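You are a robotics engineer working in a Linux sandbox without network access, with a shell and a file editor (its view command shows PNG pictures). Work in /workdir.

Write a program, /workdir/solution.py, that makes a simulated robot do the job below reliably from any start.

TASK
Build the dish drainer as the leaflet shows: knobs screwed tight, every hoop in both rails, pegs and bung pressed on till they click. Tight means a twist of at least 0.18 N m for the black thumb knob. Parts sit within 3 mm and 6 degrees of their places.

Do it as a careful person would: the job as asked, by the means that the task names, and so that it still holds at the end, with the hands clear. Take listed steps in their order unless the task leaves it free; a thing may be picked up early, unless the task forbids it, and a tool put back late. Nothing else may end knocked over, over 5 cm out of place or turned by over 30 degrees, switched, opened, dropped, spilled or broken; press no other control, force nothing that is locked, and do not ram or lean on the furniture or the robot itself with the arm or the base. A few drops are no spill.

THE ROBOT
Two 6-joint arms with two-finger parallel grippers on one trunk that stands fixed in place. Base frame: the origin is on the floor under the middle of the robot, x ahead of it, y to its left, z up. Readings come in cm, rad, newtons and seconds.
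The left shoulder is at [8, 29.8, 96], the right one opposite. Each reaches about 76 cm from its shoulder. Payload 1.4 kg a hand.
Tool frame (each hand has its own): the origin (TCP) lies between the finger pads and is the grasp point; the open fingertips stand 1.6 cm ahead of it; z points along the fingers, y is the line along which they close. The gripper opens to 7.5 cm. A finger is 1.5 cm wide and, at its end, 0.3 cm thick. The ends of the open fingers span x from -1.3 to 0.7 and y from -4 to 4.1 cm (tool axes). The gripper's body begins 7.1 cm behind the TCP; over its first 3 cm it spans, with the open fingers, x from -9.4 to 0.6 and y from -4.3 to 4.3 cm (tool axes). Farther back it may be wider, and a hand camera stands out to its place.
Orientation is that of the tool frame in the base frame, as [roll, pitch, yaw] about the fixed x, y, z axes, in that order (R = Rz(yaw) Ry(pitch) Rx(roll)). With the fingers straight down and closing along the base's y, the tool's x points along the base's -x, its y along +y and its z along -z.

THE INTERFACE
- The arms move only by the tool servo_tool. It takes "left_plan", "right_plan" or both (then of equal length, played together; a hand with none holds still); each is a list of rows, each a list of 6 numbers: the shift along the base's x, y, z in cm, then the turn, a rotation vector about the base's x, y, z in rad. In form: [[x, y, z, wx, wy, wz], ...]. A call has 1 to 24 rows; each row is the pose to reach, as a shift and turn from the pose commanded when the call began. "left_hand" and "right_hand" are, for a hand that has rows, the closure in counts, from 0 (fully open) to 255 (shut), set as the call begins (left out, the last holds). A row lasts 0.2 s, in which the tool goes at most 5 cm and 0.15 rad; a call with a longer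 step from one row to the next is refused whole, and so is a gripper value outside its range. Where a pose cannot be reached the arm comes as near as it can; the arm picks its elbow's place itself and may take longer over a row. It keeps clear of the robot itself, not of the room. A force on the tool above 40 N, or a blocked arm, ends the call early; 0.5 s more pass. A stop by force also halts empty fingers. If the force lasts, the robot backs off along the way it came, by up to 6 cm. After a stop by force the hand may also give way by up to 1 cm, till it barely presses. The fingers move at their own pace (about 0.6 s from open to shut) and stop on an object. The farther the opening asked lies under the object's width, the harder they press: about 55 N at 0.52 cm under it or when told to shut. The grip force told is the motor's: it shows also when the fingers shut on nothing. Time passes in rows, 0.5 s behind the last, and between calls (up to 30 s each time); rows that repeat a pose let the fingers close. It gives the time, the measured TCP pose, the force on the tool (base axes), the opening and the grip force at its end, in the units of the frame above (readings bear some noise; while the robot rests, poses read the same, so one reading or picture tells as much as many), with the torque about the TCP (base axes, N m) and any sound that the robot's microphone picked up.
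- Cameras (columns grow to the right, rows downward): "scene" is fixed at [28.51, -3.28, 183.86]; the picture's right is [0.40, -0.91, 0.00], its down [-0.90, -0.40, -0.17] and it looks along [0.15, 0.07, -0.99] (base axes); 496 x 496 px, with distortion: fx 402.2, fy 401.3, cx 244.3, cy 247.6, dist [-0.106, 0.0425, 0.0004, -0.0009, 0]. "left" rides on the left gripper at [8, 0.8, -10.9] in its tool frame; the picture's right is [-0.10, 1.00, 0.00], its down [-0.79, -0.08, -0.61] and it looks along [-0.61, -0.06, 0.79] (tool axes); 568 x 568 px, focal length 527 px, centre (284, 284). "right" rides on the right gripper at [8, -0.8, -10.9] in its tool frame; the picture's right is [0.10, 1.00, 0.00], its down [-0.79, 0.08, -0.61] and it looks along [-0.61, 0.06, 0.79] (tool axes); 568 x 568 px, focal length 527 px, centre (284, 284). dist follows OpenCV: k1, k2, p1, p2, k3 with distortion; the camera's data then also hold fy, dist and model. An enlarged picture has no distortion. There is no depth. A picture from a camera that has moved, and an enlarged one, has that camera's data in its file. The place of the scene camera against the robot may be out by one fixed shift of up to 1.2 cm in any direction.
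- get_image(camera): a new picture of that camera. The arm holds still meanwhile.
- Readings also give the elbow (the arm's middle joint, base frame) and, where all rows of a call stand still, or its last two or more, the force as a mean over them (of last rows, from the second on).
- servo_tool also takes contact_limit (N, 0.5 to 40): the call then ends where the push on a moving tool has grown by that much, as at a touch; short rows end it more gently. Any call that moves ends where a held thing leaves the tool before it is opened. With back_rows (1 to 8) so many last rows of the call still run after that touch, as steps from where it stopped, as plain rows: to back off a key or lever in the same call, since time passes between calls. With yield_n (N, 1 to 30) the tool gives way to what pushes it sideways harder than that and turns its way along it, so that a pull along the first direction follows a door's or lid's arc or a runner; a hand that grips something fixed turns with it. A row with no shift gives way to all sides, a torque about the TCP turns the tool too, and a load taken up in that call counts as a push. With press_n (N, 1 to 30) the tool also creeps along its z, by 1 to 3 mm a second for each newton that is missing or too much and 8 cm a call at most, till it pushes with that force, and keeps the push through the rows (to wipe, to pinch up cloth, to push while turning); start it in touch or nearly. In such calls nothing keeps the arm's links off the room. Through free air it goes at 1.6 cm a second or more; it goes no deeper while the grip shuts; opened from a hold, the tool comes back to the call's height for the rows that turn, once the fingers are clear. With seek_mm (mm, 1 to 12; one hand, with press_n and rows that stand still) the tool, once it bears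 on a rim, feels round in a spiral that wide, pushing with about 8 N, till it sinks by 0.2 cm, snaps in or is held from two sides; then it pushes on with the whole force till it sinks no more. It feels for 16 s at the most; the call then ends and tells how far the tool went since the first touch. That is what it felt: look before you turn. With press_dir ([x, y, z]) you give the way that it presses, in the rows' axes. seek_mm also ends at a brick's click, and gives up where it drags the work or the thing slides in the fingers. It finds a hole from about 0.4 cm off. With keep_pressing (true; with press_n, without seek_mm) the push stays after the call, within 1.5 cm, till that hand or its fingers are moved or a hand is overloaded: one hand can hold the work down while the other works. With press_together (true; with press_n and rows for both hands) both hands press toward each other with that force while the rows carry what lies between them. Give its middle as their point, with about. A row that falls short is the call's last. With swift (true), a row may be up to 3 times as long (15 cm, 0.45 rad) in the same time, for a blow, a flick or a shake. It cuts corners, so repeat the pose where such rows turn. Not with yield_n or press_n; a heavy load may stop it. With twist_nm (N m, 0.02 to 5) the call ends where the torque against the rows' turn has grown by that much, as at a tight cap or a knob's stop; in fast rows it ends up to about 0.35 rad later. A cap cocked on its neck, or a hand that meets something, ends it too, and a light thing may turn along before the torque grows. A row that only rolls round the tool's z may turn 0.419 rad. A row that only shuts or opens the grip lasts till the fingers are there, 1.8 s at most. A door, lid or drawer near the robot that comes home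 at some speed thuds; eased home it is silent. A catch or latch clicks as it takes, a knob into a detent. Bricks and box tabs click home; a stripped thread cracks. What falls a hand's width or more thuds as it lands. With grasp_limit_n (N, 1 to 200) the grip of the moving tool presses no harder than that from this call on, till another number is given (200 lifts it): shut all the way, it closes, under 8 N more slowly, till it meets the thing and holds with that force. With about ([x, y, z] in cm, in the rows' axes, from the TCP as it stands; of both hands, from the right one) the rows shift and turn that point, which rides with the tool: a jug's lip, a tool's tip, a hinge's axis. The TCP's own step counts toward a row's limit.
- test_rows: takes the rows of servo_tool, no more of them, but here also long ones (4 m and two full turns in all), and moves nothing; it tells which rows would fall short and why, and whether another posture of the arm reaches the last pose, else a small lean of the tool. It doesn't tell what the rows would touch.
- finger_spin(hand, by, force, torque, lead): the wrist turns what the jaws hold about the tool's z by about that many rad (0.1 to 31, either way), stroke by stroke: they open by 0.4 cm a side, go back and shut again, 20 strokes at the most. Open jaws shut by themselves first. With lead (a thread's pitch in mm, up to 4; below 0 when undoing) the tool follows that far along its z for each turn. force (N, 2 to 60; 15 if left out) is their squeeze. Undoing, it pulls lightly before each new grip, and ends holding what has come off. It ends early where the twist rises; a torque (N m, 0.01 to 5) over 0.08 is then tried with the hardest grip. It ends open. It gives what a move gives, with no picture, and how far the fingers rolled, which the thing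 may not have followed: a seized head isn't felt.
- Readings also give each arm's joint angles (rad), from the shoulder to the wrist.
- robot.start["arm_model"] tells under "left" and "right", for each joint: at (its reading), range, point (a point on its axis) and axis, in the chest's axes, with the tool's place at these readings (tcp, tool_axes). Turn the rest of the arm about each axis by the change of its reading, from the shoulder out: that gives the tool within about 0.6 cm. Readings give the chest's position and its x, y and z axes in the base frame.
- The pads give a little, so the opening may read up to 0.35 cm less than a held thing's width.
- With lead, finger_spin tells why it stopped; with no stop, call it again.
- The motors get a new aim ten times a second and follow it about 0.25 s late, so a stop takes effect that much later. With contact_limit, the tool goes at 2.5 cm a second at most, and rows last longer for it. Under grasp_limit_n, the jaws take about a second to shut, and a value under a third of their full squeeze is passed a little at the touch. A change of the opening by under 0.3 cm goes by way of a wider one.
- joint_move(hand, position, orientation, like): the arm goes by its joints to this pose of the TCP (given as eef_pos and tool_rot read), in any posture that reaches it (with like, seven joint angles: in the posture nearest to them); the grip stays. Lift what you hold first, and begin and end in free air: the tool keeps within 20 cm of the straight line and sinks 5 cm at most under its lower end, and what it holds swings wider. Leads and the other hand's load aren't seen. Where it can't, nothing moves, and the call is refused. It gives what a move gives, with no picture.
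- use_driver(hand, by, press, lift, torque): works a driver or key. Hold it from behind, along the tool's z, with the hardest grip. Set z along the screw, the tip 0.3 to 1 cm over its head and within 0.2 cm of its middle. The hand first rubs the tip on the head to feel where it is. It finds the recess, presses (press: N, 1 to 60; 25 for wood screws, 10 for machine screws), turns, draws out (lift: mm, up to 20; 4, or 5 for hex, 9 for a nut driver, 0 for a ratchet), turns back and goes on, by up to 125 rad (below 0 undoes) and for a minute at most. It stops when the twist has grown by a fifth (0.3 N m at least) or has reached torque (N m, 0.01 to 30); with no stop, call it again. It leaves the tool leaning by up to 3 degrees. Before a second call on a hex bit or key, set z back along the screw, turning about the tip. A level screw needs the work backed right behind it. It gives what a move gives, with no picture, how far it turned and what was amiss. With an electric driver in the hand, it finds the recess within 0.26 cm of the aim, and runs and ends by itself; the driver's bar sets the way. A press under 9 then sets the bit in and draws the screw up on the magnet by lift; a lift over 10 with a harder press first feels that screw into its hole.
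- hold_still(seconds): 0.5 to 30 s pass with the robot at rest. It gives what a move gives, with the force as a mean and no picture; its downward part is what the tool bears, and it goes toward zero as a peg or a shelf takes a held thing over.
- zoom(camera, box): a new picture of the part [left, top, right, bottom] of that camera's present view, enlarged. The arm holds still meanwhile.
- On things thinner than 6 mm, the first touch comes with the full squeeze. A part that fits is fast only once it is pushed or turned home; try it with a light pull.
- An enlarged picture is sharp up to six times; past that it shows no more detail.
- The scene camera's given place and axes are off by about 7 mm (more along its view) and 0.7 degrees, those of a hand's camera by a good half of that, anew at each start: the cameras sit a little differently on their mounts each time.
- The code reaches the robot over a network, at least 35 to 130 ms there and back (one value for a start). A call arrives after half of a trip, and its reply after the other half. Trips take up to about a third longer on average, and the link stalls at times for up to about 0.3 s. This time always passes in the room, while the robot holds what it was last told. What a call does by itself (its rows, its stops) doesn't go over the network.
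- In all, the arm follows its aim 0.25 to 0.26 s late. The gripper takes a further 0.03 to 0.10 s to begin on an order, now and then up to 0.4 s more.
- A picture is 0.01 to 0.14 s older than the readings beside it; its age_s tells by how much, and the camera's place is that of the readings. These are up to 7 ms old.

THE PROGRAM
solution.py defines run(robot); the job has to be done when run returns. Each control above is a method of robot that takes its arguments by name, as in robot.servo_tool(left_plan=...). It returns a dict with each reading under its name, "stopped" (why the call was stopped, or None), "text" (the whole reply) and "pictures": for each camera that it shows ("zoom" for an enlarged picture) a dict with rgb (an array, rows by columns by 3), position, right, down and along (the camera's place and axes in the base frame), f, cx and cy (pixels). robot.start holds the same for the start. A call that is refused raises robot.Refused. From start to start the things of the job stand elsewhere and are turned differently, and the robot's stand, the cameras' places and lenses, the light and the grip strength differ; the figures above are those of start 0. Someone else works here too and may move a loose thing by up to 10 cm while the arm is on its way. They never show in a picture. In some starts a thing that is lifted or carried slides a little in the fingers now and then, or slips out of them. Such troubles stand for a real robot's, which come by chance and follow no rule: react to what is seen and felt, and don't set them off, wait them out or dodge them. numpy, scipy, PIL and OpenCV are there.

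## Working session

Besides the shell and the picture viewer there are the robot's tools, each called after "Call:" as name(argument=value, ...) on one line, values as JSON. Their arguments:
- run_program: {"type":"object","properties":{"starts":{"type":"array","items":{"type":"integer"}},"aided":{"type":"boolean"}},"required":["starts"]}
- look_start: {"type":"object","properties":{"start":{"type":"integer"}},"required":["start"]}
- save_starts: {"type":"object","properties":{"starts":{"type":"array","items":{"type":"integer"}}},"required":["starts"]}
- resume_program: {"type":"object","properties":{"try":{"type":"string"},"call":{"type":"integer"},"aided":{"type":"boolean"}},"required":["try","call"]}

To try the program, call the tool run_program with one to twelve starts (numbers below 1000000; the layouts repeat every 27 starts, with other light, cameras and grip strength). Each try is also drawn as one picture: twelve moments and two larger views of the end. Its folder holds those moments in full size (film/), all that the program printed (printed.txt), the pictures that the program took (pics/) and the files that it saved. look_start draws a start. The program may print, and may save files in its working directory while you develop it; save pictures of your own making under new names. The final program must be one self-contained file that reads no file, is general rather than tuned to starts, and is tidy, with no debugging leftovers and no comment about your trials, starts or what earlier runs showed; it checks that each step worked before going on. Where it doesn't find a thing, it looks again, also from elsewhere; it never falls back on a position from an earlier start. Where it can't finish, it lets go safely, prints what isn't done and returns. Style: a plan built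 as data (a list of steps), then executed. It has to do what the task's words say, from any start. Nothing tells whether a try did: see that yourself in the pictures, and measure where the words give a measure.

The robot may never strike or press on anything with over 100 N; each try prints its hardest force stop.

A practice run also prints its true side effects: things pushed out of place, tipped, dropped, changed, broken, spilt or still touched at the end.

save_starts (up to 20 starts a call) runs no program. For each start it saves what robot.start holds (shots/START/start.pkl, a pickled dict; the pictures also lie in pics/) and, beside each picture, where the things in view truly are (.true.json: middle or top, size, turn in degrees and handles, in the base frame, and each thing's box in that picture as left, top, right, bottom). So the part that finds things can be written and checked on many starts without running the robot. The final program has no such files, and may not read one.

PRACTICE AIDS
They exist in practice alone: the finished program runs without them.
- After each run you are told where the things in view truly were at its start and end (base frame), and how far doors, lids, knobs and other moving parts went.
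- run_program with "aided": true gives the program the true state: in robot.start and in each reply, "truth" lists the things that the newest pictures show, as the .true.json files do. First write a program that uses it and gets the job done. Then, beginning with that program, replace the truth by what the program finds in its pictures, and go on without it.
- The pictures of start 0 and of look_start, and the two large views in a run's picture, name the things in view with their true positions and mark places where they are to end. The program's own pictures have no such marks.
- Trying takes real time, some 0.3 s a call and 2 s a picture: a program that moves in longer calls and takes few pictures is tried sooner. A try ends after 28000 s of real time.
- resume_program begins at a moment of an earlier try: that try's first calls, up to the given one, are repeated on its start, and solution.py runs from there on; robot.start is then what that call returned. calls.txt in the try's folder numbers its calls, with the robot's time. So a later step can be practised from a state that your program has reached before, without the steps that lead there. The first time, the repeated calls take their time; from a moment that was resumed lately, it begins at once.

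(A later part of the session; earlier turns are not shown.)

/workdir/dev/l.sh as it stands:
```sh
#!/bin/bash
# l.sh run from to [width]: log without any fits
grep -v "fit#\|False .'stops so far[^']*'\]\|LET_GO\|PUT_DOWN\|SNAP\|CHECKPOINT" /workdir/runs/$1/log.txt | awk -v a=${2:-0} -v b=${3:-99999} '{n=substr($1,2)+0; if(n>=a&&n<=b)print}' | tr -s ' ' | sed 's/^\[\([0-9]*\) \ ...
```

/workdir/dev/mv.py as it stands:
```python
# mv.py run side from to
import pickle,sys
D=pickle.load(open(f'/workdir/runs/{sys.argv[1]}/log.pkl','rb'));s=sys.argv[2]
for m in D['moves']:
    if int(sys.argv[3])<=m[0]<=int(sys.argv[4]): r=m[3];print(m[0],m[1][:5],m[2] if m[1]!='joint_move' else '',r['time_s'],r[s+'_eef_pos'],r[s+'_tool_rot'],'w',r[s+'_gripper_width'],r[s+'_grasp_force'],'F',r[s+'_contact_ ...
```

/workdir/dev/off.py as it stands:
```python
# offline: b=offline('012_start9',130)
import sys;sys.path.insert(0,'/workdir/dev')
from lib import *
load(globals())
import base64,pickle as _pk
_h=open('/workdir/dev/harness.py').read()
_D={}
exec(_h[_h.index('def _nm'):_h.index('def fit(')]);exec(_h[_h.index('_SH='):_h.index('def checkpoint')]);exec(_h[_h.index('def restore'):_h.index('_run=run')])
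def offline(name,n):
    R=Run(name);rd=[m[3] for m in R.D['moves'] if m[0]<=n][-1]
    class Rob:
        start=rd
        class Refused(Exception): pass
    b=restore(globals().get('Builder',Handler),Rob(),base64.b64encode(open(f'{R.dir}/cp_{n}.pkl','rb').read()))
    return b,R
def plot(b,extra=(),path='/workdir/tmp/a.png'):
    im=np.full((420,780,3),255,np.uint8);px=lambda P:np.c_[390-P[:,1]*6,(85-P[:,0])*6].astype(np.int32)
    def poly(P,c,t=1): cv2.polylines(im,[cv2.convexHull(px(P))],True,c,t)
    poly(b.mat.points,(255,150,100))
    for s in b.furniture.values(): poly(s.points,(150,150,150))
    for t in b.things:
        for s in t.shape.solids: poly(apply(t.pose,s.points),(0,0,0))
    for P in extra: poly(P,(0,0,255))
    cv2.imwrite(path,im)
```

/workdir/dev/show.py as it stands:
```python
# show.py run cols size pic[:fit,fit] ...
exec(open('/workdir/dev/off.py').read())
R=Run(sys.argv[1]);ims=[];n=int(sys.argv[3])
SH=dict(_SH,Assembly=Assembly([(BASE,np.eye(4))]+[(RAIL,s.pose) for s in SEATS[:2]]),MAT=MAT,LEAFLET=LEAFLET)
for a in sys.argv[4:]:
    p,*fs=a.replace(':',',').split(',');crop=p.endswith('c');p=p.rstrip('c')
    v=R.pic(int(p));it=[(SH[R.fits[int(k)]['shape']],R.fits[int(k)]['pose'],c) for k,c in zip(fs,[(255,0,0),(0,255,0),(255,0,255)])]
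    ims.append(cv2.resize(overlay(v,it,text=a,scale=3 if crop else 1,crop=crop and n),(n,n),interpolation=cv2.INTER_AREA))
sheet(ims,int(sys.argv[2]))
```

```bash
cd /workdir; grep "p9[23] " runs/029_start62/log.txt | grep "fit#.*knob" | tail -6 | cut -c1-150; python dev/mv.py 029_start62 right 319 326; python dev/tr.py 2>&1 | head -3; cat dev/tr.py | head; grep "p8[6-9] " runs/029_start59/log.txt | grep "fit#" | tail -16 | cut -c1-150;  python dev/mv.py 029_start59 left 303 317
```

```text
[319 p92 700s]   fit#1652 match knob s=0.84 n=49 at [ 35.12 -24.22  71.26] d=[-0.03  0.08  0.08 -1.15 -0.72 -1.07]
[319 p92 700s]   fit#1653 match knob s=0.67 n=44 at [ 35.54 -23.72  70.85] d=[ 0.05  0.08 -0.04  1.1   1.27  7.68]
[319 p92 700s]   fit#1654 match knob s=0.69 n=51 at [ 35.21 -23.79  70.89] d=[-0.03 -0.01  0.04  0.   -0.05  5.55]
[319 p92 700s]   fit#1655 match knob s=0.54 n=47 at [ 34.87 -24.25  71.18] d=[ -0.04   0.06   0.05  -0.18  -0.48 -15.01]
[319 p92 700s]   fit#1656 match knob s=0.66 n=51 at [ 35.22 -23.81  70.88] d=[-0.02 -0.01  0.04  0.05 -0.1   0.11]
[322 p93 710s]   fit#1657 match knob s=0.66 n=54 at [ 35.52 -24.21  71.12] d=[ 0.   -0.45  0.26  1.89 -6.68 -6.41]
320 servo {'right_hand': 95} 704.8 [28.82, -27.42, 84.16] [2.782, 0.012, -3.091] w 4.67 0.1 F [-2.1, 0.1, 0.1]  
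321 servo {} 710.3 [31.14, -24.53, 79.99] [2.904, 0.3, 2.396] w 4.67 0.1 F [0.6, 0.1, 2.1]  
323 servo {} 714.2 [31.12, -24.36, 76.09] [2.819, 0.349, 2.263] w 4.66 0.1 F [-4.3, -0.7, 4.5]  STOP
324 joint  715.0 [31.16, -24.31, 76.18] [2.815, 0.351, 2.264] w 4.67 0.1 F [-3.8, -2.0, 2.9]  
325 servo {} 716.6 [30.87, -24.86, 78.51] [2.81, 0.356, 2.25] w 4.67 0.1 F [-0.9, 2.0, -4.0]  
326 servo {} 718.4 [30.61, -25.32, 80.97] [2.803, 0.36, 2.241] w 4.67 0.1 F [4.0, 0.9, -3.1]  
Traceback (most recent call last):
  File "/workdir/dev/tr.py", line 3, in <module>
    D=pickle.load(open(f'/workdir/runs/{sys.argv[1]}/log.pkl','rb'));seen=set()
# tr.py run name [from to]: truth changes
import sys,pickle,numpy as np
D=pickle.load(open(f'/workdir/runs/{sys.argv[1]}/log.pkl','rb'));seen=set()
for c,p,T in D['truth']:
    for t in (T if isinstance(T,list) else sum([v if isinstance(v,list) else [v] for v in T.values()],[])):
        if sys.argv[2] in str(t.get('name',t)):
            k=str({a:b for a,b in t.items() if 'box' not in a and a!='name'})
            if k not in seen: seen.add(k);print(c,p,k)
[306 p87 680s]   fit#1587 match rail s=0.66 n=172 at [33.09  2.42 75.74] d=[ 0.12 -0.34 -0.1   0.09  0.03  0.38]
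[308 p88 684s]   fit#1588 match rail s=0.52 n=160 at [33.21  2.56 75.76] d=[0.12 0.14 0.02 0.07 0.24 0.27]
[308 p88 684s]   fit#1589 match rail s=0.53 n=160 at [33.21  2.61 75.86] d=[0.12 0.19 0.13 0.07 0.16 0.36]
[308 p88 684s]   fit#1590 match rail s=0.54 n=159 at [33.2   2.62 75.88] d=[-0.01  0.01  0.02  0.07  0.16  0.03]
[313 p89 690s]   fit#1591 check_hold rail s=0.26 n=139 at [32.53  3.37 79.78] d=[ 0.02 -0.04  0.04 -0.04  0.01 -0.01]
[313 p89 690s]   fit#1592 check_hold rail s=0.88 n=137 at [32.55  3.72 80.2 ] d=[ 0.03  0.31  0.46  8.43 -0.28 -0.21]
[313 p89 690s]   fit#1593 check_hold rail s=0.88 n=137 at [32.55  3.73 80.22] d=[ 0.04  0.32  0.48  8.52 -0.29 -0.19]
[313 p89 690s]   fit#1594 track_base Assembly s=0.01 n=57 at [38.17 -2.91 73.33] d=[ 0.01 -0.    0.   -0.   -0.    0.01]
[313 p89 690s]   fit#1595 track_base Assembly s=0.06 n=38 at [38.43 -4.48 73.31] d=[ 0.35 -0.07 -0.02  0.01 -0.   -0.39]
[313 p89 690s]   fit#1596 track_base Assembly s=0.06 n=33 at [38.63 -3.88 73.35] d=[ 0.52  0.03  0.02 -0.01 -0.01  0.66]
[313 p89 690s]   fit#1597 track_base Assembly s=0.06 n=31 at [38.56 -3.43 73.32] d=[ 0.43 -0.01 -0.01  0.01 -0.    0.11]
[313 p89 690s]   fit#1598 track_base Assembly s=0.03 n=28 at [38.68 -2.88 73.35] d=[ 0.53  0.03  0.02 -0.02 -0.01  0.62]
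[313 p89 690s]   fit#1599 track_base Assembly s=0.04 n=42 at [38.59 -2.45 73.31] d=[ 0.42 -0.04 -0.02  0.01  0.   -0.17]
[313 p89 690s]   fit#1600 track_base Assembly s=0.18 n=63 at [38.3  -1.79 73.28] d=[ 0.1   0.13 -0.05  0.04  0.04  0.64]
[313 p89 690s]   fit#1601 track_base Assembly s=0.22 n=51 at [38.39 -1.56 73.37] d=[ 0.17 -0.15  0.04 -0.03 -0.03 -0.68]
[313 p89 690s]   fit#1602 track_base Assembly s=0.23 n=52 at [38.4  -1.57 73.37] d=[ 0.   -0.01 -0.    0.    0.   -0.  ]
303 servo {'left_hand': 105} 674.0 [29.66, -0.65, 98.91] [-3.044, -0.281, -2.211] w 4.36 0.0 F [1.7, -0.8, 1.8]  
304 servo {} 679.4 [31.85, 4.03, 83.96] [3.023, 0.049, 1.585] w 4.36 0.0 F [-2.0, 1.8, 2.1]  
305 servo {} 680.2 [31.85, 4.03, 83.96] [3.023, 0.049, 1.583] w 4.36 0.1 F [-1.6, 1.2, 1.0]  
307 servo {} 683.8 [32.37, 3.73, 79.63] [3.021, 0.049, 1.581] w 4.36 0.0 F [-0.6, 1.1, 3.1]  
309 servo {} 685.2 [32.44, 3.85, 79.37] [3.025, 0.045, 1.586] w 4.36 0.1 F [-2.4, 0.8, 2.3]  
310 servo {'left_hand': 255} 686.4 [32.52, 3.86, 79.35] [3.025, 0.044, 1.586] w 2.33 54.5 F [-3.0, 2.3, 2.4]  
311 servo {} 688.2 [31.67, 4.31, 82.94] [3.07, 0.024, 1.585] w 2.33 55.2 F [0.6, 0.0, -13.8]  
312 servo {} 690.0 [32.29, 4.7, 83.26] [3.13, 0.035, 1.562] w 2.33 54.7 F [-7.9, 7.4, -7.5]  
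314 servo {} 692.1 [31.68, 5.18, 84.94] [-3.121, 0.01, 1.56] w 2.34 54.8 F [-0.7, -1.0, -13.3]  
315 servo {} 695.0 [32.43, 4.06, 82.04] [3.026, 0.185, 1.543] w 2.35 55.3 F [3.8, -4.8, -3.4]  
317 servo {} 697.6 [32.54, 4.17, 79.25] [3.012, 0.204, 1.544] w 2.35 55.4 F [-0.5, 0.3, 1.8]  
```

```bash
cd /workdir; python dev/tr.py 029_start59 "" | awk '$1>=276 && $1<=330' | grep "25.6\|39.6" | cut -c1-130; bash dev/l.sh 029_start59 313 350 | head -12; python dev/tr.py 029_start62 "knob" | head -6 | cut -c1-130;  python dev/show.py 029_start62 3 450 91c:1653 92c:1653,1652 93:1657
```

```text
276 80 {'centre': [33.5, 5.3, 82.6], 'size': [25.6, 2.4, 2.0], 'yaw': 89.0, 'tilt': 1, 'foot_top_z': [81.6, 83.7]}
283 81 {'centre': [33.3, 5.4, 78.6], 'size': [25.6, 2.4, 2.0], 'yaw': 89.0, 'tilt': 5, 'foot_top_z': [76.7, 80.5]}
313 89 {'centre': [38.5, -0.7, 78.3], 'size': [39.6, 19.6, 3.7], 'yaw': -107.0, 'tilt': 11, 'foot_top_z': [74.7, 82.0]}
313 89 {'centre': [32.7, 6.2, 82.6], 'size': [25.6, 2.4, 2.0], 'yaw': 88.0, 'tilt': 10, 'foot_top_z': [79.4, 85.8]}
313 89 {'centre': [44.8, 3.1, 77.2], 'size': [25.6, 2.4, 2.0], 'yaw': -107.0, 'tilt': 11, 'foot_top_z': [76.0, 78.4]}
316 90 {'centre': [37.4, -0.3, 76.5], 'size': [39.6, 19.6, 3.7], 'yaw': -112.0, 'tilt': 0, 'foot_top_z': [74.7, 78.4]}
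316 90 {'centre': [32.9, 5.5, 81.1], 'size': [25.6, 2.4, 2.0], 'yaw': 88.0, 'tilt': 4, 'foot_top_z': [79.3, 82.8]}
316 90 {'centre': [44.1, 3.0, 76.3], 'size': [25.6, 2.4, 2.0], 'yaw': -112.0, 'tilt': 0, 'foot_top_z': [75.3, 77.3]}
323 91 {'centre': [33.3, 5.6, 76.9], 'size': [25.6, 2.4, 2.0], 'yaw': 88.0, 'tilt': 6, 'foot_top_z': [75.3, 78.5]}
313 p89 RECOVER
314 p89 STOW left
319 p90 CHECK_BASE
323 p91 EXAMINE rail@[32.96 2.9 75.81] T5
328 p92 GRASP rail@[32.79 3.24 74.65] T4 move(left c=2.8 g=0.00 z0=[-0.05 0.05 -1.] to [34.31 4.21 73.95] x1=[0.38 0.93 -0.])
338 p95 sight [0.18 -0.41 5.94 0.18 -0.75 5.77] hold [-0.2 0.01 0.22 0. -0.21 0.1] F [6.5 -5. -3.] 0.05 
340 p96 sight [0.22 0. 4.56 0.23 -0.31 4.27] hold [-0.21 0.01 0.24 -0. -0.3 0.16] F [-1.6 0.2 1.3] 0.04 
342 p96 ready [0.02 -0.11 3.62 0.02 -0.02 3.46]
343 p96 enter False [-0. -0.23 2.87 -0. -0.14 2.75] hold [-0.21 0.01 0.24 -0. -0.3 0.16] F [1.2 -2.8 13.4] -0.02 
345 p97 sight [0.06 -0.06 4.43 0.06 -0.07 4.36] hold [-0.22 0. 0.25 -0.01 -0.24 0.13] F [-1. 1.3 1.2] 0.04 
347 p97 ready [-0.06 -0.04 3.51 -0.06 -0.07 3.43]
349 p97 enter True [0. 0.07 1.69 0. -0.01 1.55] hold [-0.22 0. 0.25 -0.01 -0.24 0.13] F [-1.3 0. 3.1] 0.02 
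5 0 {'centre': [32.3, -24.2, 75.2], 'size': [2.7, 2.7, 1.8], 'yaw': 105.0, 'tilt': 23, 'foot_top_z': [73.8, 76.7]}
5 0 {'centre': [43.4, -47.0, 74.9], 'size': [2.7, 2.7, 1.8], 'yaw': 90.0, 'tilt': 0, 'foot_top_z': [74.0, 75.8]}
5 0 {'centre': [31.3, -9.8, 74.9], 'size': [2.7, 2.7, 1.8], 'yaw': -12.0, 'tilt': 0, 'foot_top_z': [74.0, 75.9]}
5 0 {'centre': [56.6, -30.5, 75.6], 'size': [2.7, 2.7, 1.8], 'yaw': 30.0, 'tilt': 0, 'foot_top_z': [74.7, 76.5]}
230 73 {'centre': [40.6, -25.7, 78.7], 'size': [2.7, 2.7, 1.8], 'yaw': 75.0, 'tilt': 1, 'foot_top_z': [77.8, 79.7]}
240 74 {'centre': [40.6, -25.8, 75.6], 'size': [2.7, 2.7, 1.8], 'yaw': 76.0, 'tilt': 0, 'foot_top_z': [74.7, 76.5]}Exception ignored on flushing sys.stdout:
BrokenPipeError: [Errno 32] Broken pipe
```

View /workdir/tmp/a.png

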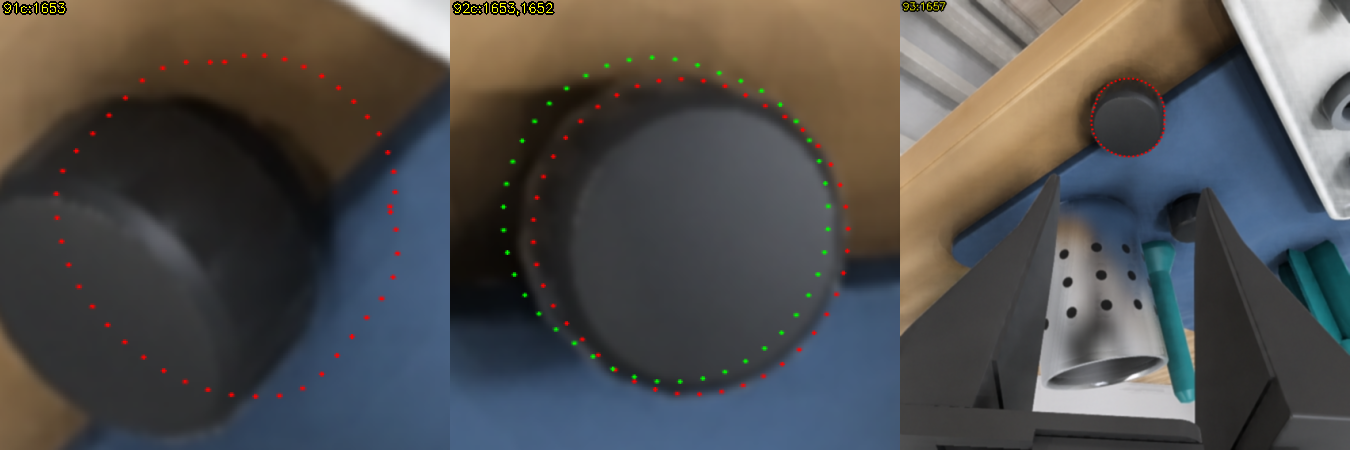

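```bash
cd /workdir; bash dev/l.sh 029_start57 0 9999 150 | grep -B3 -A4 "TROUBLE.*\(rail\|knob\) has moved" | head -20; python dev/tr.py 029_start57 "rail" | head -5 | cut -c1-130; python dev/tr.py 029_start57 "knob" | head -7 | cut -c1-130;  bash dev/l.sh 029_start67 0 9999 150 | grep -B3 -A4 "TROUBLE.*has moved"; python dev/tr.py 029_start67 "cup" | head -4 | cut -c1-130
```

```text
183 p65 EXAMINE rail@[43.32 14.59 73.76] T5
185 p66 SET_ASIDE rail@[43.4 14.46 73.81] T1 
185 p66 GRASP rail@[43.4 14.46 73.81] T1 move(left c=3.6 g=0.50 z0=[0.02 -0.26 -0.97] to [48. 54. 73.33] x1=[-0.97 0.01 -0.26])
189 p67 TROUBLE in grasp the rail has moved
189 p67 RECOVER
189 p67 CHECK_BASE
192 p68 EXAMINE rail@[43.4 14.46 73.81] T1
197 p70 SET_ASIDE rail@[35.45 18.41 73.95] T1 
--
253 p83 EXAMINE knob@[32.17 -9.53 74.39] T85
259 p85 SET_ASIDE knob@[32.36 -9.06 74.13] T87 
259 p85 GRASP knob@[32.36 -9.06 74.13] T87 move(left c=13.0 g=4.50 z0=[0.22 -0.24 -0.94] to [52.24 -20.74 74.43] x1=[-0.44 0.45 -0.78])
265 p86 TROUBLE in grasp the knob has moved
265 p86 RECOVER
266 p86 CHECK_BASE
270 p87 EXAMINE knob@[32.36 -9.06 74.13] T87
277 p89 SET_ASIDE knob@[32.2 -9.33 74.55] T86 
5 0 {'centre': [31.0, 17.0, 75.0], 'size': [25.6, 2.4, 2.0], 'yaw': -91.0, 'tilt': 0, 'foot_top_z': [74.0, 76.0]}
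5 0 {'centre': [42.5, 16.0, 75.7], 'size': [25.6, 2.4, 2.0], 'yaw': -90.0, 'tilt': 0, 'foot_top_z': [74.7, 76.7]}
189 67 {'centre': [34.8, 19.8, 75.7], 'size': [25.6, 2.4, 2.0], 'yaw': -87.0, 'tilt': 0, 'foot_top_z': [74.7, 76.7]}
209 73 {'centre': [47.0, 55.3, 78.0], 'size': [25.6, 2.4, 2.0], 'yaw': 0.0, 'tilt': 1, 'foot_top_z': [76.9, 79.2]}
216 74 {'centre': [47.1, 55.3, 75.0], 'size': [25.6, 2.4, 2.0], 'yaw': 0.0, 'tilt': 0, 'foot_top_z': [74.0, 76.0]}
5 0 {'centre': [60.4, -27.0, 75.6], 'size': [2.7, 2.7, 1.8], 'yaw': -96.0, 'tilt': 0, 'foot_top_z': [74.7, 76.5]}
5 0 {'centre': [38.7, -36.4, 74.9], 'size': [2.7, 2.7, 1.8], 'yaw': -125.0, 'tilt': 0, 'foot_top_z': [74.0, 75.8]}
5 0 {'centre': [70.0, -16.8, 75.2], 'size': [2.7, 2.7, 1.8], 'yaw': 129.0, 'tilt': 25, 'foot_top_z': [73.6, 76.9]}
5 0 {'centre': [30.9, -8.4, 75.3], 'size': [2.7, 2.7, 1.8], 'yaw': -89.0, 'tilt': 85, 'foot_top_z': [73.4, 77.3]}
291 92 {'centre': [52.1, -19.5, 79.3], 'size': [2.7, 2.7, 1.8], 'yaw': -1.0, 'tilt': 23, 'foot_top_z': [77.7, 80.9]}
297 93 {'centre': [51.5, -19.0, 75.6], 'size': [2.7, 2.7, 1.8], 'yaw': -3.0, 'tilt': 0, 'foot_top_z': [74.7, 76.5]}
327 96 {'centre': [70.0, -16.8, 75.2], 'size': [2.7, 2.7, 1.8], 'yaw': 129.0, 'tilt': 24, 'foot_top_z': [73.6, 76.9]}
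894 p214 -> True
894 p214 EXAMINE cup@[41.54 -27.02 76.29] T1
900 p216 GRASP cup@[41.4 -26.58 76.13] T0 move(right c=2.7 g=0.25 z0=[0.12 0.04 -0.99] to [47.03 -16.82 76.9] x1=[-0.91 -0.4 -0.13])
903 p217 TROUBLE in grasp the cup has moved
903 p217 RECOVER
904 p217 CHECK_BASE
906 p218 EXAMINE cup@[41.4 -26.58 76.13] T0
911 p220 GRASP cup@[41.22 -26.86 76.38] T1 move(right c=2.7 g=0.25 z0=[0.11 0.04 -0.99] to [46.62 -16.96 76.9] x1=[-0.91 -0.4 -0.13])
5 0 {'centre': [63.8, -21.6, 78.7], 'size': [5.8, 5.8, 8.0], 'yaw': -89.0, 'tilt': 0, 'foot_top_z': [74.7, 82.7]}
891 214 {'centre': [40.6, -27.5, 81.8], 'size': [5.8, 5.8, 8.0], 'yaw': -145.0, 'tilt': 1, 'foot_top_z': [77.7, 85.9]}
897 215 {'centre': [40.6, -27.5, 78.7], 'size': [5.8, 5.8, 8.0], 'yaw': -145.0, 'tilt': 0, 'foot_top_z': [74.7, 82.7]}
921 223 {'centre': [45.6, -17.6, 83.7], 'size': [5.8, 5.8, 8.0], 'yaw': -135.0, 'tilt': 0, 'foot_top_z': [79.7, 87.8]}
```

```bash
cd /workdir; grep "p86 " runs/029_start57/log.txt | grep "fit#.*knob" | cut -c1-150;grep "p21[567] " runs/029_start67/log.txt | grep "fit#.*cup" | sort -k7 | tail -4| cut -c1-150; grep "p217 " runs/029_start67/log.txt | grep "fit#.*cup" | cut -c1-150; A=$(grep "p86 " runs/029_start57/log.txt | grep -o "fit#[0-9]* match knob" | head -1 | grep -o "[0-9]*"); B=$(grep "p217 " runs/029_start67/log.txt | grep -o "fit#[0-9]* match cup" | head -1 | grep -o "[0-9]*"); python dev/show.py 029_start57 2 400 85:$A 86:$A; cp tmp/a.png tmp/b.png; python dev/show.py 029_start67 2 400 215:$B 217:$B; python -c "
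import cv2,numpy as np
cv2.imwrite('tmp/a.png',np.hstack([cv2.imread('tmp/b.png'),cv2.imread('tmp/a.png')]))"
```

```text
[265 p86 626s]   fit#2063 match knob s=0.22 n=71 at [32.15 -9.17 74.28] d=[-0.21 -0.11  0.15 -0.01  0.21  8.22]
[265 p86 626s]   fit#2064 match knob s=0.36 n=55 at [33.51 -9.42 74.25] d=[ 1.15 -0.37  0.11 -0.01 -0.19 -3.88]
[265 p86 626s]   fit#2065 match knob s=0.41 n=55 at [33.54 -9.69 74.41] d=[ 0.03 -0.26  0.17  0.02 -0.03  2.19]
[900 p216 1798s]   fit#2602 match cup s=0.61 n=174 at [ 41.27 -26.63  76.35] d=[-0.08  0.03 -0.    0.24  0.86 -0.13]
[897 p215 1790s]   fit#2532 match cup s=0.61 n=174 at [ 41.28 -26.62  76.35] d=[-0.8  -0.4  -0.09 -6.16 11.13  1.96]
[900 p216 1798s]   fit#2584 match cup s=0.61 n=174 at [ 41.28 -26.63  76.34] d=[-0.06  0.02 -0.01  0.25  0.64  0.74]
[897 p215 1790s]   fit#2531 match cup s=0.61 n=174 at [ 41.28 -26.63  76.35] d=[-0.8   0.46 -0.09  6.35 11.27  1.13]
[903 p217 1806s]   fit#2623 match cup s=0.54 n=245 at [ 41.5  -26.8   76.16] d=[ 0.09 -0.22  0.03 -0.22 -0.06 -1.3 ]
[903 p217 1806s]   fit#2624 match cup s=0.54 n=245 at [ 41.5  -26.8   76.16] d=[ 0.1  -0.22  0.03 -0.2  -0.09 -1.75]
[903 p217 1806s]   fit#2625 match cup s=0.54 n=245 at [ 41.51 -26.81  76.16] d=[ 0.   -0.01  0.   -0.09 -0.04  0.18]
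```

View /workdir/tmp/a.png

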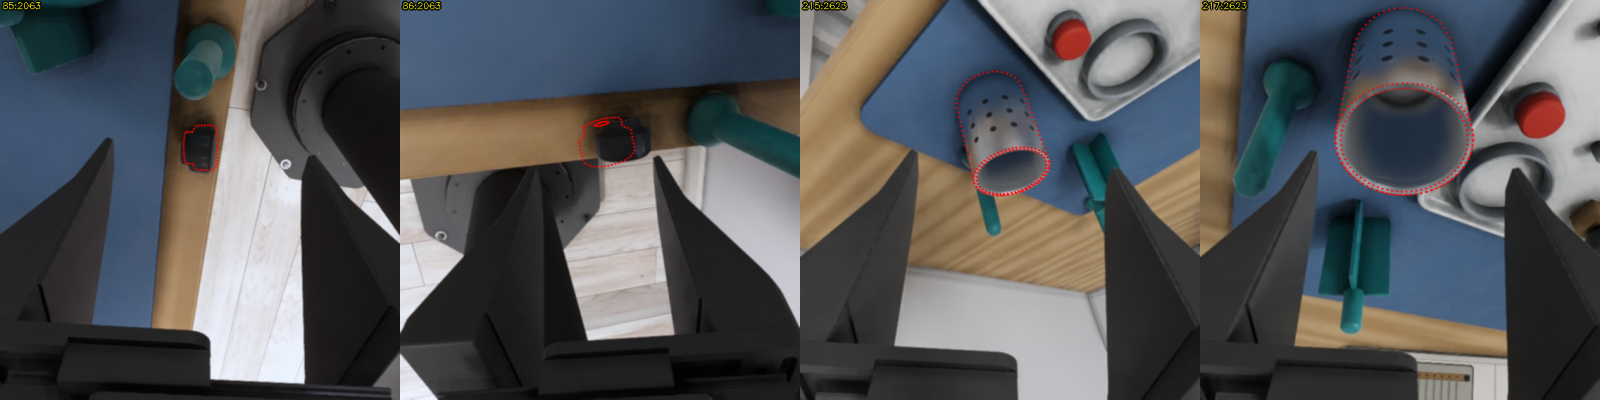

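```bash
cd /workdir; ls; wc -l src/*.py
```

```text
build.py
dev
exp
pics
runs
shots
solution.py
src
start0
tmp
   157 src/a_geometry.py
   282 src/b_vision.py
   215 src/c_parts.py
   244 src/d_arm.py
   434 src/e_bench.py
   456 src/f_handling.py
   360 src/g_building.py
  2148 total
```

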